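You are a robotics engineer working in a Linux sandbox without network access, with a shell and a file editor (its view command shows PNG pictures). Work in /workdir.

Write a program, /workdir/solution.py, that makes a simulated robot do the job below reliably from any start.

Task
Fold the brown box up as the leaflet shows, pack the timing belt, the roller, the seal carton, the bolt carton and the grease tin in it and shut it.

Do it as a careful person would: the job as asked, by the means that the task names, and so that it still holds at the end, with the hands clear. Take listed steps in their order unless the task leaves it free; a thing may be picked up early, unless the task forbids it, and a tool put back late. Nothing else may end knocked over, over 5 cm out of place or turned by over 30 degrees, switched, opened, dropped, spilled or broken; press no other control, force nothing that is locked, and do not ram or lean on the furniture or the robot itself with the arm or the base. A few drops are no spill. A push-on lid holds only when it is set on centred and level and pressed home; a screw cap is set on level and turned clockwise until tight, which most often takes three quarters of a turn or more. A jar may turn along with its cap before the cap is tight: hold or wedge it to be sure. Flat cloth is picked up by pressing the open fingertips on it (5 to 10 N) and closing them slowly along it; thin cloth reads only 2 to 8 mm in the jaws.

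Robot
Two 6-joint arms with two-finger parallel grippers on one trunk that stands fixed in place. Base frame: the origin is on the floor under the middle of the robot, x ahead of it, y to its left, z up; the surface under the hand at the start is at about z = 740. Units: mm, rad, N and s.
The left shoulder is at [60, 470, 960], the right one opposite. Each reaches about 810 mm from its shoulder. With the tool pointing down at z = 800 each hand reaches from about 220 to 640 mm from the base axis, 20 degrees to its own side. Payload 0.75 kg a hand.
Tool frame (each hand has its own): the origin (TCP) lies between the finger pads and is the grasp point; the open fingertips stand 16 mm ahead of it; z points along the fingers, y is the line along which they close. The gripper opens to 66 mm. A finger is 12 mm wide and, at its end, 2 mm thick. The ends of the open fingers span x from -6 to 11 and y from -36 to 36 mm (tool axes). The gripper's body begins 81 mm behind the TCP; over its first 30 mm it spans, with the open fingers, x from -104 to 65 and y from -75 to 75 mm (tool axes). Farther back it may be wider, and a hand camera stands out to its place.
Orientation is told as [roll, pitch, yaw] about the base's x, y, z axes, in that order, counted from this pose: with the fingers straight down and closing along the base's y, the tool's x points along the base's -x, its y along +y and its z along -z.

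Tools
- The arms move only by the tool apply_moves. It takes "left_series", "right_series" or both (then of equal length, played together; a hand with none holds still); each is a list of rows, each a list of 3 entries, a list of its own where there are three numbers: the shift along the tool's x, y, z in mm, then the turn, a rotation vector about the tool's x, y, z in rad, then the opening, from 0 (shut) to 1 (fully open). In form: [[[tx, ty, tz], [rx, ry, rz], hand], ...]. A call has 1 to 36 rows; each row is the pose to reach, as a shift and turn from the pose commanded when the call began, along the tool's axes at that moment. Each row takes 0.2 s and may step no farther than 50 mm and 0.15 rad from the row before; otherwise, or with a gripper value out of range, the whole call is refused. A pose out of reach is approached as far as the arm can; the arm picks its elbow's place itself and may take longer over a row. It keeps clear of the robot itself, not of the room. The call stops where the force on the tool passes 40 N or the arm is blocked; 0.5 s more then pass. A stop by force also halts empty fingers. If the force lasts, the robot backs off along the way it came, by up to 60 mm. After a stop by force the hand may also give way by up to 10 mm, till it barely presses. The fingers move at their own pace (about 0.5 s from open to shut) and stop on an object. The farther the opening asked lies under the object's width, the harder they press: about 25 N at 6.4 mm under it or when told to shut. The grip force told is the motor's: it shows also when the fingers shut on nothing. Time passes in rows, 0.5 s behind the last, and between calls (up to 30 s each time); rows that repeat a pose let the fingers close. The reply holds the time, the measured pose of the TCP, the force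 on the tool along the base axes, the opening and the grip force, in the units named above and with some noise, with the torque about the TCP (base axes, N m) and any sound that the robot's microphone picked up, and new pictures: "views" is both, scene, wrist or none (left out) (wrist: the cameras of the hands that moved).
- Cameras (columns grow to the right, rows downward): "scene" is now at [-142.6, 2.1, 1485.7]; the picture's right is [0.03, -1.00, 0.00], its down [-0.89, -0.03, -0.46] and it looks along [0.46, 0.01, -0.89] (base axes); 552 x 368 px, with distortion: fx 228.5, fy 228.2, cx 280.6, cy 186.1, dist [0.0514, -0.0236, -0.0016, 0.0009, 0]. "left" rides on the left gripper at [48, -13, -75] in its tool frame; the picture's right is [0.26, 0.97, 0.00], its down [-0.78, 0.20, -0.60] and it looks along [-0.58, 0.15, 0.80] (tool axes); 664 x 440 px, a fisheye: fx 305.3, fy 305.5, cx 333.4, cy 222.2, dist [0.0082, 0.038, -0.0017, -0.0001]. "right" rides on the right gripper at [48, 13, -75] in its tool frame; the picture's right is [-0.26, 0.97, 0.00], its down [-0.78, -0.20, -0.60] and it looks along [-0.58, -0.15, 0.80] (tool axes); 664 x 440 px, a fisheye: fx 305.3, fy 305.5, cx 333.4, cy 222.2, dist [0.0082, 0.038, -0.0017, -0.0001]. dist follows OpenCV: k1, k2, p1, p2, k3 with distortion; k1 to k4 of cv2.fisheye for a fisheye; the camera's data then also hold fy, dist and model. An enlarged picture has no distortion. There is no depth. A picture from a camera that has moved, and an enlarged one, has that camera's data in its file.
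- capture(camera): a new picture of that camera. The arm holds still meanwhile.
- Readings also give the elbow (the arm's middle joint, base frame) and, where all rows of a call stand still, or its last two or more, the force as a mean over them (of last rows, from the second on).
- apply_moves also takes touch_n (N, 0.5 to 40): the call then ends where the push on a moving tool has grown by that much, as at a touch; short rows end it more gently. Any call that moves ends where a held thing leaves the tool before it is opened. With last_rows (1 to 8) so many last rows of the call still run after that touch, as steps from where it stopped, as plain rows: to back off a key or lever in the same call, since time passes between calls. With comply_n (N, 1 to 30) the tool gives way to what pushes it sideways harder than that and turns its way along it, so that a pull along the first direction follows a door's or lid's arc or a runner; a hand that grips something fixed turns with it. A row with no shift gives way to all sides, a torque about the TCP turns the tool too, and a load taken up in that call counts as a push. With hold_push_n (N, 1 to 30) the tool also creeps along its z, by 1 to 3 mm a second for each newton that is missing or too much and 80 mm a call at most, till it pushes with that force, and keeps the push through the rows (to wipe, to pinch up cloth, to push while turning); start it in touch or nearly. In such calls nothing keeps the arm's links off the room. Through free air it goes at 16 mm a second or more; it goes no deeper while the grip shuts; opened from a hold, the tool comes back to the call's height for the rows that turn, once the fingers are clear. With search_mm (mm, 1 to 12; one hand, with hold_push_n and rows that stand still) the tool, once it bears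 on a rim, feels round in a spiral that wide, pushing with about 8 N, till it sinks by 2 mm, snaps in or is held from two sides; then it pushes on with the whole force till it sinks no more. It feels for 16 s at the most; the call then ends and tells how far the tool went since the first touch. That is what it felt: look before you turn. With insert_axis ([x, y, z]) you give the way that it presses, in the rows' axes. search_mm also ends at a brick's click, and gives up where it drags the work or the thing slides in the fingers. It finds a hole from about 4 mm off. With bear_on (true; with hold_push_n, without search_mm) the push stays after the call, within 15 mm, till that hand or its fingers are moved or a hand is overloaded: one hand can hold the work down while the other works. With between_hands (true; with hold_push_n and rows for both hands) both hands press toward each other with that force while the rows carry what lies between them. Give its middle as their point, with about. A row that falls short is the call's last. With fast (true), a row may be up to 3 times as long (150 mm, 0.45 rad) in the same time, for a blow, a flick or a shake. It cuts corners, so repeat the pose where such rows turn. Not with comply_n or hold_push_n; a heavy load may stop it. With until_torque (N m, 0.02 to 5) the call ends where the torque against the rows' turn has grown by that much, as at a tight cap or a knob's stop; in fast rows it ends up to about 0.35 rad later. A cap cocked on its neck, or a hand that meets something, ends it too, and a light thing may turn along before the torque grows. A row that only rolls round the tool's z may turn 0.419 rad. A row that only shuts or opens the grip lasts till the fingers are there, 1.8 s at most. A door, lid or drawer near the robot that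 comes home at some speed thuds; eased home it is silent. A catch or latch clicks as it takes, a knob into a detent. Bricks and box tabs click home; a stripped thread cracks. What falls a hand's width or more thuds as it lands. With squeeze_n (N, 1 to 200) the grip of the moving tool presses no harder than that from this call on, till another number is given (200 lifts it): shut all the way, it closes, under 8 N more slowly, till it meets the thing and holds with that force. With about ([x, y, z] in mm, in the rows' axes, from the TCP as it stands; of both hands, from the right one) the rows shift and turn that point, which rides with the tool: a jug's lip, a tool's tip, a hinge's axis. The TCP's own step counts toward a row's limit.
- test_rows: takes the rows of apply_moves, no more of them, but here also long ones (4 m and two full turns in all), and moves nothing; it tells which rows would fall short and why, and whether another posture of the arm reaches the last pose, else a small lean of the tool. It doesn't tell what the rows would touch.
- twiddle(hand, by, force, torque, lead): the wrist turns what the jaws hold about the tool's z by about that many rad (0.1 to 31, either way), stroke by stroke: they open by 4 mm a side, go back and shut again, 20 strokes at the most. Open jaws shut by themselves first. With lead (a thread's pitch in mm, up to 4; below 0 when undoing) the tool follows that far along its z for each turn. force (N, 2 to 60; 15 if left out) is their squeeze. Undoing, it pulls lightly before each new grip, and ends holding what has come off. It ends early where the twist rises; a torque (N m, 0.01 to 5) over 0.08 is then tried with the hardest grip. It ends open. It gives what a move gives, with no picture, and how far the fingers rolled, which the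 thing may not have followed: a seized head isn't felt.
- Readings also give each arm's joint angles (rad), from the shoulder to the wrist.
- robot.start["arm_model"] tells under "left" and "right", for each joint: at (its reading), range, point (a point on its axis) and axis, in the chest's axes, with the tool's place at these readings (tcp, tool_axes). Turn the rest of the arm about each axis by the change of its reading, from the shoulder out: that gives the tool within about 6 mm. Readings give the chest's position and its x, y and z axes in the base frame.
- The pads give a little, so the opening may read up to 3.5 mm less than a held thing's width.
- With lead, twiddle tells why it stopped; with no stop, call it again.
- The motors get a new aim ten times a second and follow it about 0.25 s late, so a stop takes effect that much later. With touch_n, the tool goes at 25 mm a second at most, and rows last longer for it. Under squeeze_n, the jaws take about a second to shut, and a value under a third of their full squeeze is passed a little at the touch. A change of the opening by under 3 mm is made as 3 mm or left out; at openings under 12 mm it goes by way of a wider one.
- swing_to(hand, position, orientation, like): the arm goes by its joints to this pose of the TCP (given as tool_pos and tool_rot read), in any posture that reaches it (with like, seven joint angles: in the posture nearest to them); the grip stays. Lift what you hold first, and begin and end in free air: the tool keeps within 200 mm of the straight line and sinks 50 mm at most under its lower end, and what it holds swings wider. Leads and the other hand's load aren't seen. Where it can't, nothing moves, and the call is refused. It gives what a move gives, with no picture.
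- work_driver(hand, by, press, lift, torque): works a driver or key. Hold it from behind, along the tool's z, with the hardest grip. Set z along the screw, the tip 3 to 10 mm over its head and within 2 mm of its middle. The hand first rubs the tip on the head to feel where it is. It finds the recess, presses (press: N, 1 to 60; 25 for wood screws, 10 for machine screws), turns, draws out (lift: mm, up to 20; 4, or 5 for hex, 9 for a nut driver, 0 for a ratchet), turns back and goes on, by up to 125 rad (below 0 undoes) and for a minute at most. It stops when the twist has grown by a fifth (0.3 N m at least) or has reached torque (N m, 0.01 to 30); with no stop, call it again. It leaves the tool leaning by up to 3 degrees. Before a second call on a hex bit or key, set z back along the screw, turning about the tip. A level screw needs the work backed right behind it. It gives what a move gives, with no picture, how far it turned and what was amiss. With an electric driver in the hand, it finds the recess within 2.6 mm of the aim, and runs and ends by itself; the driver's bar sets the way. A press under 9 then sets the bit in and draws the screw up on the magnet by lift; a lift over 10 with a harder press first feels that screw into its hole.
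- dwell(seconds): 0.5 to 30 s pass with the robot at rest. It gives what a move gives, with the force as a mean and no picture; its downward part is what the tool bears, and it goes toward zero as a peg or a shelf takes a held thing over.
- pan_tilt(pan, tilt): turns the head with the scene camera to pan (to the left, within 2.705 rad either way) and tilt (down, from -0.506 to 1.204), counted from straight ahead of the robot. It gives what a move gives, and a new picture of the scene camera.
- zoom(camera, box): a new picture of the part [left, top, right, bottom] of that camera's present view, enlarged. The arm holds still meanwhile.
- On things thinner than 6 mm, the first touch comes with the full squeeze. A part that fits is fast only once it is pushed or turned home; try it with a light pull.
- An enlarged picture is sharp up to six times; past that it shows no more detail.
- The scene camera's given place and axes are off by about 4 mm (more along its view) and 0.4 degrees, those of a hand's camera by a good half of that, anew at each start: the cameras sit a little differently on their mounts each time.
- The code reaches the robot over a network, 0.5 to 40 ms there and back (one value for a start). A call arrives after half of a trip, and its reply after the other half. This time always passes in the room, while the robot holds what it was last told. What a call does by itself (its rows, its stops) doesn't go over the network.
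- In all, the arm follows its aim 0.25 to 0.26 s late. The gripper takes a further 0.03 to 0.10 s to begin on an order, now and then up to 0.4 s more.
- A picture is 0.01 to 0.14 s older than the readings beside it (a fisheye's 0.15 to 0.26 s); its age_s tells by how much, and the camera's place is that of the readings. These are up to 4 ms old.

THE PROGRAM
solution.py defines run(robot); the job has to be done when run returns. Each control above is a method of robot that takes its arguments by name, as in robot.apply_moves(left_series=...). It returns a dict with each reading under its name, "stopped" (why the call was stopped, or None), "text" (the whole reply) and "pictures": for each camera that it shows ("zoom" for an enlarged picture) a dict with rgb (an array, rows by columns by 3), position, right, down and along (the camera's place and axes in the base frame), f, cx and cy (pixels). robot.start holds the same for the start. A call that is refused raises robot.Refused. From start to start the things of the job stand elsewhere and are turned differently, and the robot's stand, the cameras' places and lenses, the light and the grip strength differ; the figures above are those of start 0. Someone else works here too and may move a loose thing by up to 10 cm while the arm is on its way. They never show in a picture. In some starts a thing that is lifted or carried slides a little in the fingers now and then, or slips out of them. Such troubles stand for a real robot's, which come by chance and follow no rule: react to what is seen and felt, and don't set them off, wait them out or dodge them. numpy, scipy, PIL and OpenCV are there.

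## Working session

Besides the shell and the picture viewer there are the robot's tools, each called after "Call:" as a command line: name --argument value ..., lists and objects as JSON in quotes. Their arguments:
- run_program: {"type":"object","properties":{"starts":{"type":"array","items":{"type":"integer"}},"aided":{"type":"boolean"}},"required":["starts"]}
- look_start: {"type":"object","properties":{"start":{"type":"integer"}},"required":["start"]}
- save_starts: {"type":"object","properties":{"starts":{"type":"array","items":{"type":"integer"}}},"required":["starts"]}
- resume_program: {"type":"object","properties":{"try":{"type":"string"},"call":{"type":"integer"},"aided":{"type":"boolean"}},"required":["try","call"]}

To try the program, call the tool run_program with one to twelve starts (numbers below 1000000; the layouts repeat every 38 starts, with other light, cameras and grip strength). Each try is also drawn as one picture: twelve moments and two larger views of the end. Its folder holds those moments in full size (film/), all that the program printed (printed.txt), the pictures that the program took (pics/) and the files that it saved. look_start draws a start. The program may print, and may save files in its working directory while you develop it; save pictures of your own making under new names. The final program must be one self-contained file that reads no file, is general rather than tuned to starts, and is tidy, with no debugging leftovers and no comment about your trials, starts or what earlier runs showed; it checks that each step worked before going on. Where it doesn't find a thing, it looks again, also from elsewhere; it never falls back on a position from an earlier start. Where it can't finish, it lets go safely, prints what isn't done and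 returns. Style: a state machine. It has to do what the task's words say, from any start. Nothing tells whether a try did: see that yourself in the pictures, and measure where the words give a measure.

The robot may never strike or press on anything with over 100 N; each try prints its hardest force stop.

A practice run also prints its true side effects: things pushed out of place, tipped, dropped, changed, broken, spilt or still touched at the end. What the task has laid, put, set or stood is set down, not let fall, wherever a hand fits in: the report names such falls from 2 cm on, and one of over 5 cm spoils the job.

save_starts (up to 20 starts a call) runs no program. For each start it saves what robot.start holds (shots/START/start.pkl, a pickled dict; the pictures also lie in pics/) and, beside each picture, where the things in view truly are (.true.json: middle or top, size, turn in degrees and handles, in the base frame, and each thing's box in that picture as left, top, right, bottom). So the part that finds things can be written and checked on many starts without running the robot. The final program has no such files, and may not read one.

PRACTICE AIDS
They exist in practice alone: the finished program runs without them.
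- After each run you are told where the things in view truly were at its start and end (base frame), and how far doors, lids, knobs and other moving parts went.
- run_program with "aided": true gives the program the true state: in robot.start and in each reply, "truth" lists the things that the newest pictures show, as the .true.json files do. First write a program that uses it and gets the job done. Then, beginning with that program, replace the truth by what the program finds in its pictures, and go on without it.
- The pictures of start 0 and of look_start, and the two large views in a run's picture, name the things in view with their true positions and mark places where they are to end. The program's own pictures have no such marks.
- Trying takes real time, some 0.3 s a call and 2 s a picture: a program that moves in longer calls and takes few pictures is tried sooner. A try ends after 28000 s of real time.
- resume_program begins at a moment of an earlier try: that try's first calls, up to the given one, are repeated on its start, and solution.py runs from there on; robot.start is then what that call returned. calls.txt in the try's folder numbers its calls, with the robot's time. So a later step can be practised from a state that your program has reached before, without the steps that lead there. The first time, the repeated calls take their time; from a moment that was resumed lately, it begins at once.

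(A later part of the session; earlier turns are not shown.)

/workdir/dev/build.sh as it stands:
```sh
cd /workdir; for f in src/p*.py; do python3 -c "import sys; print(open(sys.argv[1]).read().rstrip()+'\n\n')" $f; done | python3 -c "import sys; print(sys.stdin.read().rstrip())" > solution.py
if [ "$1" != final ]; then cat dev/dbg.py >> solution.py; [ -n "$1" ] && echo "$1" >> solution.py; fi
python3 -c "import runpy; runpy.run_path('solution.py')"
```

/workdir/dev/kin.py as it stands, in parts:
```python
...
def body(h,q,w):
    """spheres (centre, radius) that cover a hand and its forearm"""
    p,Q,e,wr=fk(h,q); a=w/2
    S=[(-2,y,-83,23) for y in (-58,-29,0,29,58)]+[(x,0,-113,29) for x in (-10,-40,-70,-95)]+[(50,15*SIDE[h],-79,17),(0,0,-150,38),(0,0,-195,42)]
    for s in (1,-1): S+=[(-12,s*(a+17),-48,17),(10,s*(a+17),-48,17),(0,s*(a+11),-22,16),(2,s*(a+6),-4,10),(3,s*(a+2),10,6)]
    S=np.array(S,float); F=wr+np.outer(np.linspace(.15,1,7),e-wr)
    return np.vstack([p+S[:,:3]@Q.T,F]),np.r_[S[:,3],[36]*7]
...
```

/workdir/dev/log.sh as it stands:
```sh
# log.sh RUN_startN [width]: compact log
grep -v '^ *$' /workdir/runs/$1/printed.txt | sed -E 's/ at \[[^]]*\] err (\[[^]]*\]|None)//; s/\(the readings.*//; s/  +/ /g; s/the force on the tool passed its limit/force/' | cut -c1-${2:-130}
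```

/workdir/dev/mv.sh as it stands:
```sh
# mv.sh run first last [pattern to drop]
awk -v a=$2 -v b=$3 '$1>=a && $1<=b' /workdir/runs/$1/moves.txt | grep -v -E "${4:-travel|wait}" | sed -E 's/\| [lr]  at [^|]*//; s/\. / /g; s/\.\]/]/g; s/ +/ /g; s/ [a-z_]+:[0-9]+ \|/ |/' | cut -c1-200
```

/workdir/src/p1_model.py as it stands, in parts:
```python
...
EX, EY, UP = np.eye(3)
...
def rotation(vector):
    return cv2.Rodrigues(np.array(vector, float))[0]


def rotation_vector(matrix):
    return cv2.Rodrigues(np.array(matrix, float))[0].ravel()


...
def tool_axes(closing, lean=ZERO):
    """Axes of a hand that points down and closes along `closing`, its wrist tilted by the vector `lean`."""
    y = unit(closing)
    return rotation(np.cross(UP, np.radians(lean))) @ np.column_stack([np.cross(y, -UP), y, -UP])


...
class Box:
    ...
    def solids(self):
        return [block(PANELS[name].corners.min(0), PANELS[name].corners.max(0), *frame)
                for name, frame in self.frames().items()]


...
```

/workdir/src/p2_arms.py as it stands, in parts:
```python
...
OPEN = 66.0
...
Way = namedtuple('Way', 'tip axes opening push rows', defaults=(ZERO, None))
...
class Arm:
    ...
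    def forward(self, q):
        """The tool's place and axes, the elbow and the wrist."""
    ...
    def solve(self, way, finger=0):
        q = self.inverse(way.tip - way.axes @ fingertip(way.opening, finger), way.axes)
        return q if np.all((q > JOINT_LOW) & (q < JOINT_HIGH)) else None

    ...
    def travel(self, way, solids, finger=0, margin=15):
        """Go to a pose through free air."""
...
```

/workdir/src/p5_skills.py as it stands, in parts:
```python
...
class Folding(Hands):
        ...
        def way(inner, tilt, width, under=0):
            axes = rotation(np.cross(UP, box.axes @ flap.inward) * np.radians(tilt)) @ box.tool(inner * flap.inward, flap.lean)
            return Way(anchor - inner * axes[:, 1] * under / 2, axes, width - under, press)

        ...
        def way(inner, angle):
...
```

```bash
cd /workdir; cat src/p1_model.py
```

```text
"""Fold a die-cut box with two arms, pack five parts into it and shut it.

Lengths are in mm and forces in N; hinge angles and leans are in degrees, joint angles and yaws in rad.
The box frame has its origin on the table under the middle of the box floor, with Y toward the lid.
"Far" and "near" are the box's +X and -X sides.
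"""
from collections import Counter, namedtuple
from functools import partial
from itertools import product

import cv2
import numpy as np
from scipy.ndimage import gaussian_filter1d

TABLE = 740.0
ZERO = np.zeros(3)
EX, EY, UP = np.eye(3)


class Trouble(Exception):
    """A step did not work; the state machine clears the hands and tries it again."""


# ------------------------------------------------------------------------------------------- geometry

def unit(v):
    return np.asarray(v, float) / np.linalg.norm(v)


def rotation(vector):
    return cv2.Rodrigues(np.array(vector, float))[0]


def rotation_vector(matrix):
    return cv2.Rodrigues(np.array(matrix, float))[0].ravel()


def roll(a):
    c, s = np.cos(a), np.sin(a)
    return np.array([[1, 0, 0], [0, c, -s], [0, s, c]])


def pitch(a):
    c, s = np.cos(a), np.sin(a)
    return np.array([[c, 0, s], [0, 1, 0], [-s, 0, c]])


def yaw(a):
    c, s = np.cos(a), np.sin(a)
    return np.array([[c, -s, 0], [s, c, 0], [0, 0, 1]])


def heading(degrees):
    return np.array([np.cos(np.radians(degrees)), np.sin(np.radians(degrees))])


def tool_axes(closing, lean=ZERO):
    """Axes of a hand that points down and closes along `closing`, its wrist tilted by the vector `lean`."""
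    y = unit(closing)
    return rotation(np.cross(UP, np.radians(lean))) @ np.column_stack([np.cross(y, -UP), y, -UP])


def grid(low, high, step):
    """Points on the table, x by y."""
    x, y = np.meshgrid(np.arange(low[0], high[0], step), np.arange(low[1], high[1], step), indexing='ij')
    return np.dstack([x, y, np.full(x.shape, TABLE)])


def hull(points):
    """The corners of the convex hull of plane points, counter-clockwise, as indices."""
    return cv2.convexHull(np.asarray(points, np.float32), returnPoints=False).ravel()


def outward(polygon):
    side = np.roll(polygon, -1, 0) - polygon
    return np.c_[side[:, 1], -side[:, 0]] / np.maximum(np.linalg.norm(side, axis=1), 1e-9)[:, None]


def outside(polygon, points):
    """How far points lie beyond the sides of a convex polygon (negative inside)."""
    normals = outward(polygon)
    return (points @ normals.T - (normals * polygon).sum(1)).max(-1)


def gap(a, b):
    """The distance between two convex polygons (negative if they overlap)."""
    return max((q @ outward(p).T - (outward(p) * p).sum(1)).min(0).max() for p, q in ((a, b), (b, a)))


Solid = namedtuple('Solid', 'centre axes half')


def block(low, high, axes=np.eye(3), origin=ZERO):
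    low, high = np.array(low, float), np.array(high, float)
    return Solid(origin + axes @ (low + high) / 2, axes, (high - low) / 2)


def estimate(residuals, spread, tolerance, start):
    """Parameters that bring the residuals toward zero, outliers aside; `spread` is how large each may be."""
    x = np.array(start, float)
    for _ in range(3):
        now = residuals(x)
        slope = np.column_stack([(residuals(x + step / 1000) - now) * 1000 for step in np.diag(spread)])
        weighted = slope.T * 0.2 / (tolerance ** 2 + now ** 2)
        x -= spread * np.linalg.solve(weighted @ slope + np.eye(len(x)), weighted @ now + x / spread)
    return x


def climb(score, start, steps):
    """The nearest peak of a score, by trial steps that are halved twice."""
    x, best = np.array(start, float), score(start)
    for size in (1, 0.5, 0.25):
        for _ in range(12):
            trials = [x + sign * size * step for step in np.diag(steps) if step.any() for sign in (1, -1)]
            scores = [score(trial) for trial in trials]
            if max(scores) <= best:
                break
            x, best = trials[np.argmax(scores)], max(scores)
    return x


class Solids:
    """A set of oriented blocks that tells its distance from spheres."""

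    def __init__(self, solids):
        self.centres, self.axes, self.halves = (np.array(v) for v in zip(*solids))

    def distance(self, spheres):
        beyond = np.abs((spheres[:, :3] - self.centres[:, None]) @ self.axes) - self.halves[:, None]
        distance = np.linalg.norm(np.maximum(beyond, 0), axis=2) + np.minimum(beyond.max(2), 0)
        return (distance - spheres[:, 3]).min()


def sphere_gap(a, b):
    return (np.linalg.norm(a[:, None, :3] - b[:, :3], axis=2) - a[:, 3:] - b[:, 3]).min()


# ------------------------------------------------------------------------------------------- the things

CARD = 3.0
WALL, WALL_TOP, INNER_WALL, LID, FLAP = 48.1, 6.7, 45.9, 173.0, 40.0
HALF_X, HALF_Y, EAR_Y, WING_X = 101.5, 91.6, 88.2, 97.0
SIDES = {'far': 1, 'near': -1}
FRONT = ('front wall', 'wall top', 'inner wall')

Panel = namedtuple('Panel', 'parent hinge axis corners')


def make_panels():
    """The blank lying flat, parents first. A positive angle lifts a panel toward its parent's inner face."""
    panels = {}

    def add(name, parent, hinge, away, outline):
        corners = np.array([(x, y, z) for z in (0, CARD) for x, y in outline], float)
        panels[name] = Panel(parent, np.r_[hinge, CARD / 2], np.cross(away, UP), corners)

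    def across(*half):
        return [(s * x, y) for x, y in half for s in (1, -1)]

    add('floor', None, (0, 0), EX, across((HALF_X, -HALF_Y), (HALF_X, HALF_Y)))
    add('front wall', 'floor', (0, -HALF_Y), -EY, across((103, -HALF_Y), (103, -139.7)))
    add('wall top', 'front wall', (0, -139.7), -EY, across((99, -139.7), (99, -146.4)))
    add('inner wall', 'wall top', (0, -146.4), -EY, across((98.7, -146.4), (95.8, -192.3)))
    add('back wall', 'floor', (0, HALF_Y), EY, across((HALF_X, HALF_Y), (HALF_X, 139.7)))
    add('lid', 'back wall', (0, 139.7), EY, across((WING_X, 139.7), (WING_X, 312.7)))
    add('flap', 'lid', (0, 312.7), EY, across((93, 312.7), (81, 352.7)))
    for end, s in SIDES.items():
        def mirrored(*outline):
            return [(s * x, y) for x, y in outline]

        add(f'{end} tab', 'inner wall', (0, -192.3), -EY,
            mirrored((38.5, -192.3), (40.5, -195.3), (71.5, -195.3), (73.5, -192.3)))
        add(f'{end} side', 'floor', (s * HALF_X, 0), s * EX,
            mirrored((HALF_X, -EAR_Y), (149.6, -EAR_Y), (149.6, EAR_Y), (HALF_X, EAR_Y)))
        add(f'{end} front ear', f'{end} side', (0, -EAR_Y), -EY,
            mirrored((104.5, -EAR_Y), (104.5, -148.2), (137.5, -148.2), (147.6, -128.2), (147.6, -EAR_Y)))
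        add(f'{end} back ear', f'{end} side', (0, EAR_Y), EY,
            mirrored((104.5, EAR_Y), (104.5, 143.2), (138, 143.2), (147.6, 123.2), (147.6, EAR_Y)))
        add(f'{end} wing', 'lid', (s * WING_X, 0), s * EX,
            mirrored((WING_X, 146), (104, 147.5), (113, 153), (122, 163), (130, 175.5), (137, 189), (137, 290.5),
                     (WING_X, 306)))
    return panels


PANELS = make_panels()


def spring_back(angle):
    """Where a crease comes to rest after it was bent this far."""
    return max(0.0, 0.65 * (angle - 15))


def spring(angle, farthest=0.0):
    """How far (rad) a crease at `angle` is strained, once it has been bent as far as `farthest`."""
    return max(0.0, np.radians(angle - max(0.0, 0.68 * (max(farthest, angle) - 15))))


class Box:
    """Where the box stands and how each crease is bent."""

    def __init__(self, x, y, turn, angles=None):
        self.place = np.array([x, y, turn], float)
        self.angles = dict(angles or dict.fromkeys(PANELS, 0.0))

    @property
    def axes(self):
        return yaw(self.place[2])

    @property
    def origin(self):
        return np.r_[self.place[:2], TABLE]

    def at(self, *point):
        return self.origin + self.axes @ np.array(point, float)

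    def local(self, point):
        return (point - self.origin) @ self.axes

    def tool(self, closing, lean=ZERO):
        return self.axes @ tool_axes(closing, lean)

    def changed(self, by=ZERO, angles=()):
        return Box(*(self.place + by), {**self.angles, **dict(angles)})

    def frames(self):
        """For each panel the turn and shift that take its flat coordinates to the base frame."""
        frames = {None: (self.axes, self.origin)}
        for name, panel in PANELS.items():
            axes, shift = frames[panel.parent]
            bend = rotation(panel.axis * np.radians(self.angles[name]))
            frames[name] = axes @ bend, shift + axes @ (panel.hinge - bend @ panel.hinge)
        del frames[None]
        return frames

    def corners(self):
        return [PANELS[name].corners @ axes.T + shift for name, (axes, shift) in self.frames().items()]

    def solids(self):
        return [block(PANELS[name].corners.min(0), PANELS[name].corners.max(0), *frame)
                for name, frame in self.frames().items()]


# size: length, width, height; slot: its place in the box; closing: the box axis along which it is held there
Kind = namedtuple('Kind', 'size shape slot closing')
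KINDS = {
    'timing belt': Kind((137, 43, 26), 'oval', (-52, 7), EX),
    'roller': Kind((50, 50, 27), 'round', (63, -29), EY),
    'seal carton': Kind((50, 50, 22), 'square', (4, 38), EY),
    'bolt carton': Kind((62, 36, 24), 'oblong', (3, -31), EX),
    'grease tin': Kind((44, 44, 24), 'round', (62, 38), EY),
}


class Item:
    """A part to be packed: the middle of its underside and the yaw of its length."""

    def __init__(self, name, foot, turn=0.0):
        self.name, self.kind = name, KINDS[name]
        self.foot, self.turn = np.array(foot, float), turn

    def outline(self, inset=0):
        length, width = np.array(self.kind.size[:2]) - 2 * inset
        if self.kind.shape in ('square', 'oblong'):
            flat = np.array([(1, 1), (-1, 1), (-1, -1), (1, -1)]) * (length / 2, width / 2)
        else:
            flat = heading(np.arange(7.5, 360, 15)).T * width / 2
            flat[:, 0] += np.sign(flat[:, 0]) * (length - width) / 2
        return flat @ yaw(self.turn)[:2, :2].T + self.foot[:2]

    def corners(self, inset=0, bottom=0):
        return np.array([(x, y, self.foot[2] + z) for z in (bottom, self.kind.size[2]) for x, y in self.outline(inset)])

    def solid(self):
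        length, width, height = self.kind.size
        return block((-length / 2, -width / 2, 0), (length / 2, width / 2, height), yaw(self.turn), self.foot)

    def spheres(self):
        length, width, height = self.kind.size
        return np.array([np.r_[self.foot + yaw(self.turn) @ (x, y, height / 2), 15]
                         for x in np.linspace(12 - length / 2, length / 2 - 12, 2 + length // 60)
                         for y in (12 - width / 2, width / 2 - 12)])
```

```bash
cd /workdir; grep -n "^def \|^class " src/p3_vision.py; sed -n '/^def fit_box/,/^def fit_cameras/p' src/p3_vision.py; sh dev/log.sh 090_start19 150 | sed -n '/lock the front/,$p' | head -60
```

```text
10:def tints(colours):
17:def is_card(light, warm, red):
21:def is_table(light, warm, red):
25:def is_paper(light, warm, red):
29:def is_belt(light, warm, red):
33:def is_green(light, warm, red):
37:def is_red(light, warm, red):
41:def is_yellow(light, warm, red):
56:class View:
180:def misfit(box, views, edges):
188:class Patch:
228:def box_patch(view, box, margin, step):
234:def search_box(view, box):
248:def fit_box(views, box, loose=(), bent=()):
276:def fit_cameras(views, box):
299:def find_item(view, name, low, high, screen):
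333:def find_leaflet(view):
def fit_box(views, box, loose=(), bent=()):
    """The box as the views show it, and how well. The `bent` creases may be a little off, the `loose` ones far."""
    patches, expected = [box_patch(view, box, 70, 2) for view in views], box.angles

    def score(trial):
        corners = trial.corners()
        return (sum(patch.score(corners) for patch in patches)
                - 0.05 * sum((trial.angles[name] - expected[name]) ** 2 for name in loose))

    for _ in range(2):
        for name in loose:
            angles = np.arange(-48 if 'ear' in name else 0, 113, 4)
            box = max((box.changed(angles={name: angle}) for angle in angles), key=score)
        box = box.changed(climb(lambda by: score(box.changed(by)), ZERO, (4, 4, 0.02)))
    names = [name for name in PANELS if name in loose or name in bent]
    spread = np.r_[5, 5, 0.02, [8 if name in loose else 1.5 for name in names]]

    def varied(x):
        return box.changed(x[:3], {name: box.angles[name] + by for name, by in zip(names, x[3:])})

    change = np.zeros(len(spread))
    for reach in (8, 5, 3):
        edges = [view.edges(varied(change), reach) for view in views]
        change = estimate(lambda x: misfit(varied(x), views, edges), spread, reach / 4, change)
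    box = varied(change)
    return box, patches[0].agreement(box.corners())[0]


def fit_cameras(views, box):
== lock the front wall @call 382 t=737
 look33[384] s q=0.99 nbe=88/76
 drag[393] [386. -60. 0.]
 look34[396] s q=0.99 nbe=88/76
 drag[405] [386. -60. 0.]
 look35[408] s q=0.99 nbe=88/76
 look36[415] r q=0.99 fs=89/88 nbe=88/76
 look37[418] r q=0.99 ns=89/88 nbe=88/76
 look38[421] r q=0.99 iw=0/1 nbe=88/76
 roll_front[441] w=8.6 fw=90 wt=71 iw=109 fs=90 ffe=90 fbe=88 ns=90 nbe=76
 press[449] w=0.0 fw=90 wt=72 iw=108 fs=90 ffe=90 fbe=88 ns=90 nfe=90 nbe=76
 look39[454] r q=0.99 fw=52/52 wt=90/55 iw=90/64 nbe=88/76
 press[462] w=65.5 fw=52 wt=53 iw=64 fs=90 ffe=89 fbe=88 ns=90 nfe=87 nbe=76
Failed to lock the front wall: the tabs did not click into their slots.
== lock the front wall @call 465 t=895
 look40[466] s q=0.99 wt=90/53 iw=90/64 nbe=88/76
 drag[475] [386. -60. 0.]
 look41[478] s q=0.98 wt=90/53 iw=90/63 nbe=88/76
 look42[485] r q=0.99 wt=90/53 iw=90/63 fs=90/90 nbe=88/76
 look43[488] r q=0.99 wt=90/53 iw=90/63 ns=90/89 nbe=88/76
 look44[491] r q=0.99 wt=89/53 iw=23/63 nbe=88/76
 NOTE[495] stopped in row 3 (right hand): force at 48 N roll_front:1357 front:1839
Failed to lock the front wall: a move was stopped: stopped in row 3 (right hand): force at 48 N 
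== lock the front wall @call 500 t=968
 look45[501] s q=0.99 wt=89/54 iw=23/64 nbe=88/76
 look46[508] r q=0.99 wt=88/54 iw=23/64 fs=91/90 nbe=88/76
 look47[511] r q=0.99 wt=88/54 iw=23/64 ns=90/90 nbe=88/76
 look48[514] r q=0.99 wt=88/54 iw=24/64 nbe=88/76
 NOTE[518] stopped in row 2 (right hand): force at 44 N roll_front:1357 front:1839
Failed to lock the front wall: a move was stopped: stopped in row 2 (right hand): force at 44 N 
== lock the front wall @call 523 t=1011
 look49[524] s q=0.99 wt=88/54 iw=24/64 nbe=88/76
 look50[531] r q=0.99 wt=88/54 iw=24/64 fs=91/90 nbe=88/76
 look51[534] r q=0.99 wt=87/54 iw=24/64 ns=91/90 nbe=88/76
 look52[537] r q=0.99 wt=87/54 iw=24/64 nbe=88/76
 NOTE[541] stopped in row 3 (right hand): force at 45 N roll_front:1357 front:1839
Failed to lock the front wall: a move was stopped: stopped in row 3 (right hand): force at 45 N 
== lock the front wall @call 546 t=1053
 look53[547] s q=0.99 wt=88/55 iw=24/64 nbe=88/76
 look54[554] r q=0.99 wt=88/55 iw=25/64 fs=91/90 nbe=88/76
 look55[557] r q=0.99 wt=88/55 iw=25/64 ns=91/90 nbe=88/76
 look56[560] r q=0.99 wt=88/55 iw=25/64 nbe=88/76
 NOTE[564] stopped in row 2 (right hand): force at 41 N roll_front:1357 front:1839
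Failed to lock the front wall: a move was stopped: stopped in row 2 (right hand): force at 41 N 
Not done: lock the front wall, raise the far wing, raise the near wing, raise the flap, slide the box between the hands, pack the timing belt, pack th
final fw=52 wt=55 iw=64 nfe=87
```

```bash
cd /workdir; for s in 0 5 12 19; do echo S$s; grep -E '^[0-9]+ drag' runs/090_start$s/moves.txt | sed -E 's/ #.*//; s/\. / /g; s/\.\]/]/g; s/ +/ /g; s/ w [0-9.\/]+ g [0-9]+//g; s/ [a-z_]+:[0-9]+ [a-z_]+:[0-9]+ \|/ |/' | head -12 | cut -c1-210; grep -A1 -B1 'drag\[' runs/090_start$s/printed.txt | sed -E 's/ err.*//; s/ +/ /g' | head -14; done
```

```text
S0
129 drag:1168 | l* at [428 92 4] err [-1.3 3.6 -1.3] push [ 0 0 -17] F [-6 7 22] | r* at [ 383 -164 4] err [-1.1 -5.5 -0.4] push [ 0 0 -17] F [-6 -6 28]
130 drag:1182 | l* at [380 187 3] err [1.6 4.4 0.1] push [ -4 8 -17] F [ 5 -6 10] | r* at [385 -83 4] err [ 3.1 -2.2 0.3] push [ 0 8 -17] F [ -2 -10 21]
131 drag:1182 | l* at [380 187 3] err [-2.5 -2 -0 ] push [ -3 -9 -17] F [ 0 11 16] | r* at [385 -83 4] err [ 3 -2.1 0.4] push [ -8 5 -17] F [ 8 -6 26]
132 drag:1182 | l* at [380 187 3] err [-0.7 -0.1 -0.1] push [ 7 6 -17] F [-9 -5 14] | r* at [385 -83 4] err [ 1.7 -0.7 0.5] push [ -8 6 -17] F [ 8 -4 22]
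133 drag:1183 | l* at [380 187 73] err [-1.4 -0.4 -1.1] push [0 0 0] F [ 0 -0 -2] | r* at [387 -83 74] err [ 2.1 -4.2 -6.9] push [0 0 0] F [ 0 1 -2]
295 drag:1168 | l* at [433 146 4] err [-3.2 1.5 -1.6] push [ 0 0 -17] F [-1 2 21] | r* at [ 350 -100 4] err [-4.8 -0.9 -0.4] push [ 0 0 -17] F [-4 -6 24]
296 drag:1182 | l* at [378 179 2] err [2.6 3.2 0.2] push [ -7 4 -17] F [ 9 -5 10] | r* at [385 -84 4] err [-3.8 3.2 -0.1] push [ 8 3 -17] F [-9 -4 20]
297 drag:1182 | l* at [378 179 2] err [-12.2 -10 0.3] push [ -6 -8 -17] F [3 4 6] | r* at [385 -84 4] err [ 2.1 -2.9 -0.2] push [ 7 -6 -17] F [-6 6 21]
298 drag:1182 | l* at [378 179 2] err [4.2 5.9 0.2] push [ 9 7 -17] F [-9 -3 17] | r* at [385 -84 4] err [-8.5 6.3 0.5] push [ -6 8 -17] F [ 4 -8 18]
299 drag:1183 | l* at [382 185 73] err [ 0.4 -0.6 1.7] push [0 0 0] F [ 0 -1 -2] | r* at [376 -78 74] err [-1 1.7 -1.5] push [0 0 0] F [ 0 -0 -2]
307 drag:1168 | l* at [405 177 4] err [-4.5 2.4 -1.4] push [ 0 0 -17] F [-4 4 21] | r* at [374 -81 4] err [-4.2 -1.6 -0.3] push [ 0 0 -17] F [-3 -4 23]
308 drag:1182 | l* at [380 177 3] err [-3.6 -0.2 0.2] push [ -8 -1 -17] F [ 8 -1 8] | r* at [383 -87 4] err [-1.7 -1.5 -0.2] push [ 8 -3 -17] F [-12 -3 22]
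 look6[124] s q=1.00 at [ 387. -139.6 -10.1]
 drag[133] [386. -60. 0.]
 look7[136] s q=1.00 at [387.9 -62.2 -3.1]
--
 look21[290] s q=0.99 at [358.4 -76.4 -18.6]
 drag[299] [386. -60. 0.]
 look22[302] s q=0.99 at [377.1 -56.2 -6.9]
 drag[310] [386. -60. 0.]
 look23[313] s q=0.99 at [382.2 -58.1 -4.1]
S5
145 drag:1168 | l* at [299 116 4] err [-1.7 3.2 -0.4] push [ 0 0 -17] F [-2 5 20] | r* at [ 304 -144 4] err [-0.6 -2.8 -0.2] push [ 0 0 -17] F [-2 -2 19]
146 drag:1182 | l* at [364 184 4] err [ 6.7 10.2 0.5] push [ 6 6 -17] F [-6 0 7] | r* at [365 -82 4] err [ 0.7 0.9 -0.1] push [ 6 6 -17] F [-7 -8 19]
147 drag:1182 | l* at [364 184 4] err [1.5 2.8 0.5] push [ -5 -8 -17] F [ 4 9 14] | r* at [365 -82 4] err [ 0.2 -0.1 -0.1] push [ -2 -2 -17] F [ 2 2 16]
148 drag:1182 | l* at [364 184 4] err [0.7 1.7 0.4] push [ -4 -8 -17] F [ 3 10 12] | r* at [365 -82 4] err [ 0 -0.3 -0.1] push [ -1 0 -17] F [ 3 3 16]
149 drag:1183 | l* at [365 186 74] err [-1 0.6 -0.2] push [0 0 0] F [ 0 0 -3] | r* at [365 -82 74] err [ 0.5 0.8 -1.7] push [0 0 0] F [-0 -0 -2]
227 drag:1168 | l* at [365 170 4] err [-3.2 1.3 -0.1] push [ 0 0 -17] F [-3 4 20] | r* at [362 -90 4] err [-2.2 -1.4 -0.3] push [ 0 0 -17] F [-3 -5 22]
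228 drag:1182 | l* at [384 177 4] err [ 1.3 1.5 -0 ] push [ 8 2 -17] F [-9 0 17] | r* at [385 -86 4] err [-0.8 -0.5 0.1] push [ 8 2 -17] F [-11 -3 19]
229 drag:1183 | l* at [385 178 74] err [-1.7 1.6 0.4] push [0 0 0] F [ 0 -0 -3] | r* at [384 -86 74] err [-1.7 -1.9 -2.1] push [0 0 0] F [-0 -0 -2]
 look8[140] s q=1.00 at [ 303.6 -119.1 1.2]
 drag[149] [360. -60. 0.]
 look9[152] s q=1.00 at [361.8 -61.7 -0.3]
--
 look15[222] s q=0.99 at [362.3 -64.8 -0.7]
 drag[229] [385. -60. 0.]
 look16[232] s q=0.98 at [384.1 -59.9 -0.5]
S12
80 drag:1168 | l* at [514 243 4] err [-3.4 0.9 -0.2] push [ 0 0 -17] F [-6 4 26] | r* at [413 -0 4] err [-1.4 -0.7 1.2] push [ 0 0 -17] F [-4 -3 23]
81 drag:1182 | l* at [370 169 4] err [-6.9 -5.2 1.3] push [ -8 -4 -17] F [ 7 -1 7] | r* at [338 -94 5] err [-1.7 -1.7 0 ] push [ -5 -7 -17] F [ 4 6 10]
82 drag:1182 | l* at [370 169 4] err [10.4 12.9 1.4] push [ 8 6 -17] F [-4 -1 8] | r* at [338 -94 5] err [0.3 0.5 0.2] push [ 4 4 -17] F [-4 -5 11]
83 drag:1182 | l* at [370 169 4] err [ 0.2 -1 1.2] push [ -7 -9 -17] F [ 2 13 20] | r* at [338 -94 5] err [ 0.1 -0 0.1] push [ -1 -1 -17] F [-0 1 19]
84 drag:1183 | l* at [370 168 75] err [1 0.1 0.6] push [0 0 0] F [-0 -1 -3] | r* at [338 -94 75] err [0.5 0.2 0.6] push [0 0 0] F [ 0 0 -2]
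92 drag:1168 | l* at [410 189 4] err [-3.3 1.1 -0.7] push [ 0 0 -17] F [-3 3 20] | r* at [391 -70 4] err [-2.5 -0.3 -0.1] push [ 0 0 -17] F [-2 -2 21]
93 drag:1182 | l* at [380 175 3] err [-4.6 -3.8 0.3] push [ -7 -4 -17] F [ 6 2 10] | r* at [383 -87 4] err [-0.2 -2.4 -0 ] push [ -3 -8 -17] F [ 4 8 14]
94 drag:1182 | l* at [380 175 3] err [12.5 14.9 -0.2] push [ 8 6 -17] F [-4 -1 4] | r* at [383 -87 4] err [-2.5 2 -0 ] push [ 1 6 -17] F [-4 -8 16]
95 drag:1182 | l* at [380 175 3] err [-11 -9.9 0.2] push [ -7 -8 -17] F [ 2 6 10] | r* at [383 -87 4] err [ 1.3 -1.1 -0.1] push [ 7 -6 -17] F [-6 4 19]
96 drag:1183 | l* at [369 165 74] err [-0.3 -1.8 0 ] push [0 0 0] F [ 1 -0 -3] | r* at [384 -88 74] err [ 0.8 0.5 -2.3] push [0 0 0] F [ 0 -0 -4]
 look3[75] s q=1.00 at [458.1 14.4 -13.8]
 drag[84] [386. -60. 0.]
 look4[87] s q=0.99 at [392.9 -45.4 -4.2]
 drag[96] [386. -60. 0.]
 look5[99] s q=1.00 at [389.4 -60.1 -1. ]
S19
97 drag:1168 | l* at [267 163 4] err [-2.7 1.3 -0.7] push [ 0 0 -17] F [-3 4 24] | r* at [343 -88 4] err [-1.7 -2.5 -0.9] push [ 0 0 -17] F [-2 -5 22]
98 drag:1182 | l* at [439 177 3] err [-3.1 -1.8 -1.2] push [ 8 1 -17] F [-11 1 16] | r* at [389 -87 3] err [12.1 -8.3 -0.2] push [ 8 1 -17] F [-5 -2 16]
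99 drag:1182 | l* at [439 177 3] err [ 4 6.1 -0.8] push [ 7 5 -17] F [-9 0 18] | r* at [389 -87 3] err [-3.7 3.4 -0.2] push [ -8 6 -17] F [10 -3 13]
100 drag:1182 | l* at [439 177 3] err [-2.7 -4.3 -0.6] push [ -6 -9 -17] F [ 3 11 18] | r* at [389 -87 3] err [ 9.8 -10.8 -0.2] push [ 8 -7 -17] F [-5 5 13]
101 drag:1183 | l* at [437 173 73] err [-0.6 -2.9 -0.9] push [0 0 0] F [ 0 -0 -3] | r* at [398 -98 73] err [ 0 1.1 -1.7] push [0 0 0] F [ 0 0 -3]
109 drag:1168 | l* at [368 169 4] err [-4.5 2 -1.4] push [ 0 0 -17] F [-3 4 20] | r* at [398 -89 4] err [-0.7 -1.8 -0.8] push [ 0 0 -17] F [-3 -5 24]
110 drag:1182 | l* at [383 178 3] err [-4.4 -1.6 0.1] push [ 8 3 -17] F [-14 2 20] | r* at [384 -86 3] err [-0.5 1 0 ] push [ -8 3 -17] F [ 9 1 12]
111 drag:1182 | l* at [383 178 3] err [-1.7 -1.5 -0.2] push [ 9 3 -17] F [-11 -1 19] | r* at [384 -86 3] err [ 0.1 1.2 -0.3] push [ 1 -2 -17] F [ 1 6 12]
112 drag:1183 | l* at [382 176 72] err [-1.2 -1.7 0.1] push [0 0 0] F [-0 -0 -3] | r* at [384 -85 73] err [ 0.9 1.6 -2.9] push [0 0 0] F [ 0 -0 -3]
347 drag:1168 | l* at [385 163 4] err [-2.8 2.1 -1.2] push [ 0 0 -17] F [-2 5 23] | r* at [403 -96 4] err [-1.9 -1.3 -0.9] push [ 0 0 -17] F [-2 -2 22]
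348 drag:1182 | l* at [383 178 3] err [ 1 4.8 -0.3] push [ 1 8 -17] F [-1 -4 9] | r* at [382 -85 3] err [-5.9 4.1 0 ] push [ -7 5 -17] F [ 8 -2 13]
349 drag:1182 | l* at [383 178 3] err [-16.3 -16.1 0.1] push [ -2 -10 -17] F [-1 4 13] | r* at [382 -85 3] err [ 14.6 -15.2 0.5] push [ 8 -6 -17] F [-7 0 7]
 look4[92] s q=0.99 at [332. -65.9 25.6]
 drag[101] [386. -60. 0.]
 look5[104] s q=0.99 at [395.3 -64.2 6.7]
 drag[112] [386. -60. 0.]
 look6[115] s q=0.99 at [392.9 -61.9 3. ]
--
 look28[342] s q=0.99 at [401.2 -71. 3.9]
 drag[351] [386. -60. 0.]
 look29[354] s q=0.99 at [400.7 -56.8 0. ]
--
 look33[384] s q=0.99 at [404.9 -47.3 0.5]
 drag[393] [386. -60. 0.]
 look34[396] s q=0.99 at [401.1 -70.9 4.3]
 drag[405] [386. -60. 0.]
```

```bash
cd /workdir; grep -v '^ *$' runs/090_start5/printed.txt | sed -E 's/ +/ /g' | cut -c1-220 | head -70; sh dev/mv.sh 090_start5 270 300 xxx | head -30
```

```text
== survey the table @call 1 t=1
 map_table[7] (array([528., -31.]), [np.float64(-694.0)], [np.float64(644.0)], {'timi': [403.0, -387.0], 'roll': [505.0, -303.0], 'seal': [292.0, 353.0], 'bolt': [598.0, 266.0], 'grea': [450.0, 258.0]}, {})
== calibrate the arms @call 8 t=11
 look0[9] s q=1.00 at [ 301.7 -124.1 1.1] err [-5.9 -2.1 0. ]
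 look1[52] s q=1.00 at [ 301.5 -124.1 1.1] err [-6.1 -2.1 0. ]
 map_table[56] (array([530., -25.]), [np.float64(-686.0)], [np.float64(648.0)], {'timi': [405.0, -382.0], 'roll': [508.0, -297.0], 'seal': [293.0, 358.0], 'bolt': [599.0, 272.0], 'grea': [451.0, 264.0]}, {'scene': array(
== raise the far side @call 57 t=104
 look2[58] s q=1.00 at [ 303.8 -119.1 1.2] err [-3.8 2.9 0.2]
 spot s timing belt [ 404.5 -381.6 740. ] [-3.5 3.4 -0.1]
 plan[59] ('timing belt', np.float64(0.95), 'right', (90, 0), array([ 400., -460., 740.]))
 spot r timing belt [ 359.2 -325.6 740. ] [-48.8 59.4 -32.4]
Failed to raise the far side: the timing belt has been moved.
== raise the far side @call 64 t=114
 look3[65] s q=1.00 at [ 303.6 -119.1 1.2] err [-4. 2.9 0.2]
 spot s timing belt [ 404.5 -381.6 740. ] [-3.5 3.4 -0.1]
 plan[66] ('timing belt', np.float64(0.95), 'right', (90, 0), array([ 400., -460., 740.]))
 spot r timing belt [ 353.2 -332.5 740. ] [-54.8 52.5 -33.6]
Failed to raise the far side: the timing belt has been moved.
== raise the far side @call 71 t=124
 look4[72] s q=1.00 at [ 303.6 -119.1 1.2] err [-4. 2.9 0.2]
 spot s timing belt [ 404.6 -381.6 740. ] [-3.4 3.4 -0.1]
 plan[73] ('timing belt', np.float64(0.95), 'right', (90, 0), array([ 400., -460., 740.]))
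 spot r timing belt [ 403.7 -384.6 740. ] [-4.3 0.4 -0.1]
 look5[89] s q=1.00 at [ 303.6 -119.1 1.2] err [-4. 2.9 0.2]
 spot s roller [ 507.7 -297.1 740. ] [-4.3 4.9 3. ]
 plan[90] ('roller', np.float64(0.93), 'right', (90, 0), array([ 500., -360., 740.]))
 spot r roller [ 508.9 -297.5 740. ] [-3.1 4.5 3. ]
 look6[106] s q=1.00 at [ 303.6 -119.1 1.2] err [-4. 2.9 0.2]
 spot s seal carton [292.8 357.9 740. ] [-6.2 2.9 -0.9]
 plan[107] ('seal carton', np.float64(0.99), 'left', (90, 0), array([360., 410., 740.]))
 spot l seal carton [290.8 356.9 740. ] [-8.2 1.9 -0.3]
 look7[123] s q=1.00 at [ 303.6 -119.1 1.2] err [-4. 2.9 0.2]
 spot s grease tin [450.6 263.6 740. ] [-6.4 3.6 -6. ]
 plan[124] ('grease tin', np.float64(0.95), 'left', (90, 0), array([460., 390., 740.]))
 spot l grease tin [449.7 263.2 740. ] [-7.3 3.2 -6. ]
 look8[140] s q=1.00 at [ 303.6 -119.1 1.2] err [-4. 2.9 0.2]
 drag[149] [360. -60. 0.]
 look9[152] s q=1.00 at [361.8 -61.7 -0.3] err [ 7.4 15.3 -7.3]
 look10[159] r q=0.99 at [363.3 -63. -0.1] err [-3.5 3.4 0.3] fs=-0/0 ffe=0/0 fbe=1/0
 NOTE[166] stopped in row 11 (right hand): the held thing left the tool pinch:1235 raise_flap:1294 side:1799
 NOTE[167] stopped in row 1 (right hand): the held thing left the tool halted:593 pinch:1235 raise_flap:1294
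 look11[175] r q=0.99 at [362.5 -64.5 -0.7] err [-3.1 3.1 0.2] fs=22/23 ffe=-0/0 fbe=1/0
 look12[187] r q=0.99 at [362.2 -64.8 -0.8] err [-3.4 3.2 0.2] fs=40/37 ffe=-9/0 fbe=0/0
 look13[205] r q=1.00 at [362.3 -64.9 -0.8] err [-3.3 3.3 0.2] fs=94/92 ffe=-36/-40 fbe=-28/-40
== raise the near side @call 208 t=347
 look14[210] s q=0.99 at [362.5 -64.8 -0.7] err [-3.1 3.6 0.2] fbe=-28/-40
 spot s roller [ 497.4 -358.6 740. ] [-3.6 4.4 3. ]
 plan[211] ('roller', np.float64(0.89), 'right', (90, 0), array([ 540., -400., 740.]))
 spot r roller [ 498. -359.1 740. ] [-3. 3.9 3. ]
Failed to raise the near side: the roller is not in the fingers.
== raise the near side @call 221 t=372
 look15[222] s q=0.99 at [362.3 -64.8 -0.7] err [-3.3 3.6 0.2] fbe=-29/-40
 drag[229] [385. -60. 0.]
 look16[232] s q=0.98 at [384.1 -59.9 -0.5] err [-3.3 3.5 0.4] fbe=-30/-40
 spot s bolt carton [597.5 271. 740. ] [-6.5 4. -1.9]
 plan[233] ('bolt carton', np.float64(0.51), 'left', (270, 0), array([540., 390., 740.]))
 spot l bolt carton [597.7 269.6 740. ] [-6.3 2.6 -0.4]
 look17[249] s q=0.98 at [384.2 -59.9 -0.5] err [-3.2 3.5 0.4] fbe=-30/-40
 look18[256] r q=0.99 at [384.6 -60.8 -0.6] err [-3.2 3.4 0.2] fbe=-30/-40 ns=1/0 nfe=0/0 nbe=0/0
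 NOTE[258] right hand out of reach, approached as far as the arm can: row 2 (row 2: the arm would meet the robot's body; short by 8.0 mm and 0.0 rad) approach:1103 pinch:1218 raise_flap:1294
Failed to raise the near side: a move was stopped: out of reach.
 NOTE[259] right hand out of reach, approached as far as the arm can: row 1 (row 1: the arm would meet the robot's body; short by 4.0 mm and 0.0 rad) withdraw:1126 recover:1720
Failed to clear the hands: a move was stopped: out of reach.
== raise the near side @call 264 t=467
 look19[265] s q=0.98 at [384.4 -60.5 -0.3] err [-3.4 3.3 0.3] fbe=-31/-40
 look20[272] r q=0.99 at [385.7 -61.9 -0.2] err [-3.1 3.3 0.3] fbe=-31/-40 ns=0/0 nfe=-0/0 nbe=1/0
 NOTE[274] right hand out of reach, approached as far as the arm can: row 2 (row 2: the arm would meet the robot's body; short by 12.0 mm and 0.0 rad) approach:1103 pinch:1218 raise_flap:1294
Failed to raise the near side: a move was stopped: out of reach.
 NOTE[275] right hand out of reach, approached as far as the arm can: row 1 (row 1: the arm would meet the robot's body; short by 5.0 mm and 0.0 rad) withdraw:1126 recover:1720
Failed to clear the hands: a move was stopped: out of reach.
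270 travel:508 peer:1150 | r* at [ 384 -141 90] err [-4.5 -2.1 -6.8] push [0 0 0] F [-2 -4 0] w 65.9/66 g 0 # fs=92 ffe=-40 fbe=-40
272 wait:511 wrist:983 | r* at [ 384 -141 90] err [-3.9 -1.7 -6.6] push [0 0 0] F [-2 -3 0] w 65.9/66 g 0 # fs=92 ffe=-40 fbe=-40
273 travel:508 approach:1101 | r* at [ 261 -111 57] err [-1.4 -1.2 -3.4] push [0 0 0] F [ 2 2 -2] w 65.9/66 g 0 # fs=92 fbe=-40
274 approach:1103 pinch:1218 | r* at [ 261 -111 13] err [-1.8 -1.8 8.5] push [0 0 0] F [0 1 0] w 65.9/66 g 0 # fs=92 fbe=-40
275 withdraw:1126 | r* at [ 252 -125 90] err [ 7.4 11.8 -69.1] push [0 0 0] F [1 1 2] w 65.9/66 g 0 # fs=92 fbe=-40
276 withdraw:1126 | r* at [ 252 -125 90] err [-2.3 -1.6 -2.8] push [0 0 0] F [ 2 3 -2] w 65.9/66 g 0 # fs=92 fbe=-40
277 withdraw:1126 | l* at [384 65 90] err [ 1.5 0.8 -0.2] push [0 0 0] F [ 2 -3 -2] w 65.5/66 g 0 # fbe=-40
278 travel:508 park:1115 | l* at [280 500 280] err [-0.3 1 0.3] push [0 0 0] F [2 1 1] w 65.5/66 g 0 # fs=92 ffe=-40
279 travel:508 park:1115 | r* at [ 280 -500 280] err [-1.3 0.8 -4.7] push [0 0 0] F [ 2 -0 -2] w 65.9/66 g 0 # 
280 | r* at [ 280 -500 280] err [-1.2 0.8 -4.6] push [0 0 0] F [ 1 1 -1] w 65.9/66 g 0 # 
282 travel:508 approach:1101 | l* at [385 -6 70] err [-0.2 -0.2 -0.3] push [0 0 0] F [-3 2 1] w 65.5/66 g 0 # fs=92 ffe=-40 fbe=-40
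283 approach:1103 hold:1133 | l* at [385 -6 17] err [-0.3 -0.8 2.1] push [0 0 0] F [-3 2 2] w 65.5/66 g 0 # fs=92 fbe=-40
284 bear:538 hold:1134 | l* at [385 -6 7] err [-1.6 0.8 0.3] push [ 0 0 -16] F [-6 8 20] w 65.4/66 g 0 # fs=92 fbe=-40
285 bear:540 hold:1134 | l* at [385 -6 7] err [-1.3 0.3 0.2] push [ 0 0 -22] F [-4 6 24] w 65.4/66 g 0 # fs=92 fbe=-40
286 travel:508 peer:1150 | r* at [ 384 -141 90] err [-2.7 -0.3 -5.8] push [0 0 0] F [-3 -2 1] w 65.9/66 g 0 # fs=92 ffe=-39 fbe=-40
288 wait:511 wrist:983 | r* at [ 384 -141 90] err [-2.5 -0.1 -5.8] push [0 0 0] F [-3 -2 1] w 65.9/66 g 0 # fs=92 ffe=-39 fbe=-40
289 travel:508 approach:1101 | r* at [ 262 -113 57] err [-0.4 -1.5 -2.4] push [0 0 0] F [ 2 3 -1] w 65.9/66 g 0 # fs=92 fbe=-40
290 approach:1103 pinch:1218 | r* at [ 262 -113 13] err [-2 -2.8 5.8] push [0 0 0] F [ 0 -1 0] w 65.9/66 g 0 # fs=92 fbe=-40
291 withdraw:1126 | r* at [ 253 -128 90] err [ 6.9 11.9 -72.2] push [0 0 0] F [-1 -0 0] w 65.9/66 g 0 # fs=92 fbe=-40
292 withdraw:1126 | r* at [ 252 -128 90] err [-2.3 0 -0.3] push [0 0 0] F [ 2 4 -1] w 65.9/66 g 0 # fs=92 fbe=-40
293 withdraw:1126 | l* at [384 63 90] err [-0.8 -2.2 0.8] push [0 0 0] F [ 3 -3 -3] w 65.5/66 g 0 # fbe=-40
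294 travel:508 park:1115 | l* at [280 500 280] err [-1.2 1.5 -0.5] push [0 0 0] F [ 3 -0 1] w 65.5/66 g 0 # fs=92 ffe=-38
295 travel:508 park:1115 | r* at [ 280 -500 280] err [-5.2 0.1 -1.6] push [0 0 0] F [ 1 1 -2] w 65.9/66 g 0 # 
296 | r* at [ 280 -500 280] err [-5.2 0.1 -1.5] push [0 0 0] F [ 1 0 -1] w 65.9/66 g 0 # 
298 travel:508 approach:1101 | l* at [385 -7 70] err [-1.7 -0.2 0.6] push [0 0 0] F [-2 3 2] w 65.5/66 g 0 # fs=92 fbe=-40
299 approach:1103 hold:1133 | l* at [385 -7 17] err [-1.6 -0.1 2 ] push [0 0 0] F [-2 2 2] w 65.5/66 g 0 # fs=92 fbe=-40
300 bear:538 hold:1134 | l* at [385 -7 7] err [-2.1 1.4 -0 ] push [ 0 0 -16] F [-7 9 21] w 65.4/66 g 0 # fs=92 fbe=-40
```

```bash
cd /workdir; cat > dev/x3.py <<'EOF'
def EXP(job):
    arm, r = job.right, job.body.robot
    arm.travel(Way(np.array([380., -120, 900]), tool_axes(EX), OPEN), job.bench.solids(box=True))
    print('offsets', np.degrees(arm.offsets))
    def ok(way, finger):
        q = arm.solve(way, finger)
        if q is None: return None
        P, A = arm.forward(q - arm.offsets)[:2]
        start, axes = arm.sent
        rep = r.test_rows(right_series=[[(axes.T @ (P - start)).tolist(), rotation_vector(axes.T @ A).tolist(), way.opening / 66]])
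        if not hasattr(ok, 'n') and 'body' in rep['text']: ok.n = 1; print(rep['text'][:600])
        return 'body' not in rep['text']
    for inner in (1, -1):
        for lean in (-25, -10, 0, 10):
            out = []
            for tilt in (-6, -2, 2):
                axes = rotation(np.cross(UP, EX) * np.radians(tilt)) @ tool_axes(inner * EX, lean * EY)
                lo, hi = 250., 330.
                for _ in range(5):
                    m = (lo + hi) / 2
                    if ok(Way(np.array([m, -110, 741.]), axes, 66), inner): hi = m
                    else: lo = m
                out.append(hi)
            print(inner, lean, out)
EOF
sh dev/build.sh "exec(open('/workdir/dev/x3.py').read())"; sh dev/mv.sh 090_start5 211 221 xxx; ls runs/090_start5/pics | head -40 | tr '\n' ' '
```

```text
212 travel:508 pick:1576 | r* at [ 497 -359 85] err [-0.6 2.2 -1.6] push [0 0 0] F [-5 -1 1] w 65.9/66 g 0 # fs=92 ffe=-40
213 wait:511 wrist:983 | r* at [ 497 -359 85] err [-0.4 2.3 -1.5] push [0 0 0] F [-3 -1 0] w 65.9/66 g 0 # fs=92 ffe=-40 fbe=-40
214 descend:528 pick:1583 | r* at [ 498 -359 55] err [-0.2 2 0.1] push [0 0 0] F [1 1 2] w 65.9/64 g 0 # fs=92 ffe=-40 fbe=-40
215 descend:528 pick:1583 | r* at [ 498 -361 40] err [-1.3 3 0.2] push [0 0 0] F [2 0 2] w 65.9/64 g 0 # fs=92 ffe=-40 fbe=-40
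216 descend:528 pick:1583 | r* at [ 499 -362 28] err [-0.9 1.8 -0.3] push [0 0 0] F [ 0 -0 2] w 65.9/64 g 0 # fs=92 ffe=-40 fbe=-40
217 descend:528 pick:1583 | r* at [ 499 -361 16] err [-0.8 2.5 0.2] push [0 0 0] F [0 1 2] w 65.9/64 g 0 # fs=92 ffe=-40 fbe=-40
218 pick:1584 carry:1607 | r* at [ 499 -361 10] err [-0.9 3.4 -1.2] push [0 0 0] F [1 0 1] w 0.0/0 g 24 # fs=92 ffe=-40 fbe=-40
219 withdraw:1126 | r* at [ 498 -358 90] err [-2.5 2.7 -0.6] push [0 0 0] F [ 1 0 -3] w 0.0/0 g 24 # fs=92 ffe=-40 fbe=-40
220 travel:508 park:1115 | r* at [ 280 -500 280] err [-1.2 -0.7 -0.3] push [0 0 0] F [ 2 -0 1] w 65.9/66 g 0 # 
221 | r* at [ 280 -500 280] err [-1.3 -0.7 -0.4] push [0 0 0] F [4 0 1] w 65.9/66 g 0 # 
000_left.json 000_left.png 000_right.json 000_right.png 000_scene.json 000_scene.png 005_scene.json 005_scene.png 006_zoom.json 006_zoom.png 007_zoom.json 007_zoom.png 008_zoom.json 008_zoom.png 010_zoom.json 010_zoom.png 013_right.json 013_right.png 015_right.json 015_right.png 018_right.json 018_right.png 021_right.json 021_right.png 023_right.json 023_right.png 026_right.json 026_right.png 029_right.json 029_right.png 031_right.json 031_right.png 034_right.json 034_right.png 036_right.json 036_right.png 040_left.json 040_left.png 043_left.json 043_left.png 
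```

Call:
resume_program --try "090_start5" --call 264 --aided true

```text
start 5: the program ran to its end; ended at 475 s after 121 calls; force stops 0; side effects: none; picture: runs/095_start5/film.png
truly, at the start (base frame, mm): brown box middle [308.0, -122.0, 741.0], turned 1.0 degrees; timing belt middle [408.0, -385.0, 753.0], turned -127.0 degrees; brown box inside top [308.0, -120.0, 743.0], turned 1.0 degrees; roller middle [512.0, -302.0, 753.0], turned -93.0 degrees; seal carton middle [299.0, 355.0, 751.0], turned -32.0 degrees; bolt carton middle [604.0, 267.0, 752.0], turned -135.0 degrees; grease tin middle [457.0, 260.0, 752.0], turned -174.0 degrees; brown box front wall middle [309.0, -238.0, 741.0], turned to -0.0 degrees (shut 90.0, open 0.0); brown box lid middle [304.0, 104.0, 741.0], turned to 0.0 degrees (shut 90.0, open 0.0); brown box right front ear middle [435.0, -238.0, 741.0], turned to -0.0 degrees (shut 90.0, open 0.0); brown box lid flap middle [303.0, 210.0, 741.0], turned to 0.0 degrees (shut 90.0, open 0.0); brown box wall top middle [310.0, -265.0, 741.0], turned to -0.0 degrees (shut 90.0, open 0.0); brown box right side middle [433.0, -120.0, 741.0], turned to 0.0 degrees (shut 90.0, open 0.0); brown box inner wall middle [310.0, -292.0, 741.0], turned to 0.0 degrees (shut 90.0, open 0.0); brown box right lid wing middle [420.0, 109.0, 741.0], turned to 0.0 degrees (shut 90.0, open 0.0); brown box left lid wing middle [188.0, 106.0, 741.0], turned to 0.0 degrees (shut 90.0, open 0.0)
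truly, at the end (base frame, mm): brown box middle [388.0, -64.0, 741.0], turned -1.0 degrees; timing belt middle [404.0, -464.0, 753.0], turned 180.0 degrees; brown box inside top [388.0, -62.0, 743.0], turned -1.0 degrees; roller middle [564.0, -321.0, 753.0], turned -95.0 degrees; seal carton middle [367.0, 409.0, 751.0], turned -90.0 degrees; bolt carton middle [548.0, 387.0, 752.0], turned -90.0 degrees; grease tin middle [467.0, 387.0, 752.0], turned -173.0 degrees; brown box front wall middle [387.0, -180.0, 742.0], turned to 0.1 degrees (shut 90.0, open 0.0); brown box wall top middle [387.0, -207.0, 742.0], turned to -0.0 degrees (shut 90.0, open 0.0); brown box right side middle [489.0, -65.0, 766.0], turned to 91.6 degrees (shut 90.0, open 0.0); brown box right front ear middle [507.0, -176.0, 766.0], turned to -40.1 degrees (shut 90.0, open 0.0); brown box inner wall middle [386.0, -234.0, 742.0], turned to -0.0 degrees (shut 90.0, open 0.0); brown box left front ear middle [261.0, -180.0, 742.0], turned to 0.0 degrees (shut 90.0, open 0.0); brown box left side middle [262.0, -63.0, 742.0], turned to 0.2 degrees (shut 90.0, open 0.0); brown box back wall middle [389.0, 52.0, 742.0], turned to 0.0 degrees (shut 90.0, open 0.0); brown box right back ear middle [507.0, 44.0, 766.0], turned to -40.1 degrees (shut 90.0, open 0.0)
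truly, parts that move: brown box front wall turns from 90 (shut) to 0 (open) degrees: -0 at the start, -0 to 0.3 on the way, 0.1 at the end; brown box lid turns from 90 (shut) to 0 (open) degrees: 0 at the start, -0.2 to 0 on the way, -0 at the end; brown box right front ear turns from 90 (shut) to 0 (open) degrees: -0 at the start, -76.8 to -0 on the way, -40.1 at the end; brown box lid flap turns from 90 (shut) to 0 (open) degrees: 0 at the start, 0 to 0.3 on the way, 0.3 at the end; brown box wall top turns from 90 (shut) to 0 (open) degrees: -0 at the start, -0 to -0 on the way, -0 at the end; brown box right side turns from 90 (shut) to 0 (open) degrees: 0 at the start, 0 to 160.4 on the way, 91.6 at the end; brown box inner wall turns from 90 (shut) to 0 (open) degrees: 0 at the start, 0 to 0 on the way, -0 at the end; brown box right lid wing turns from 90 (shut) to 0 (open) degrees: 0 at the start, 0 to 0.2 on the way, 0.2 at the end
```

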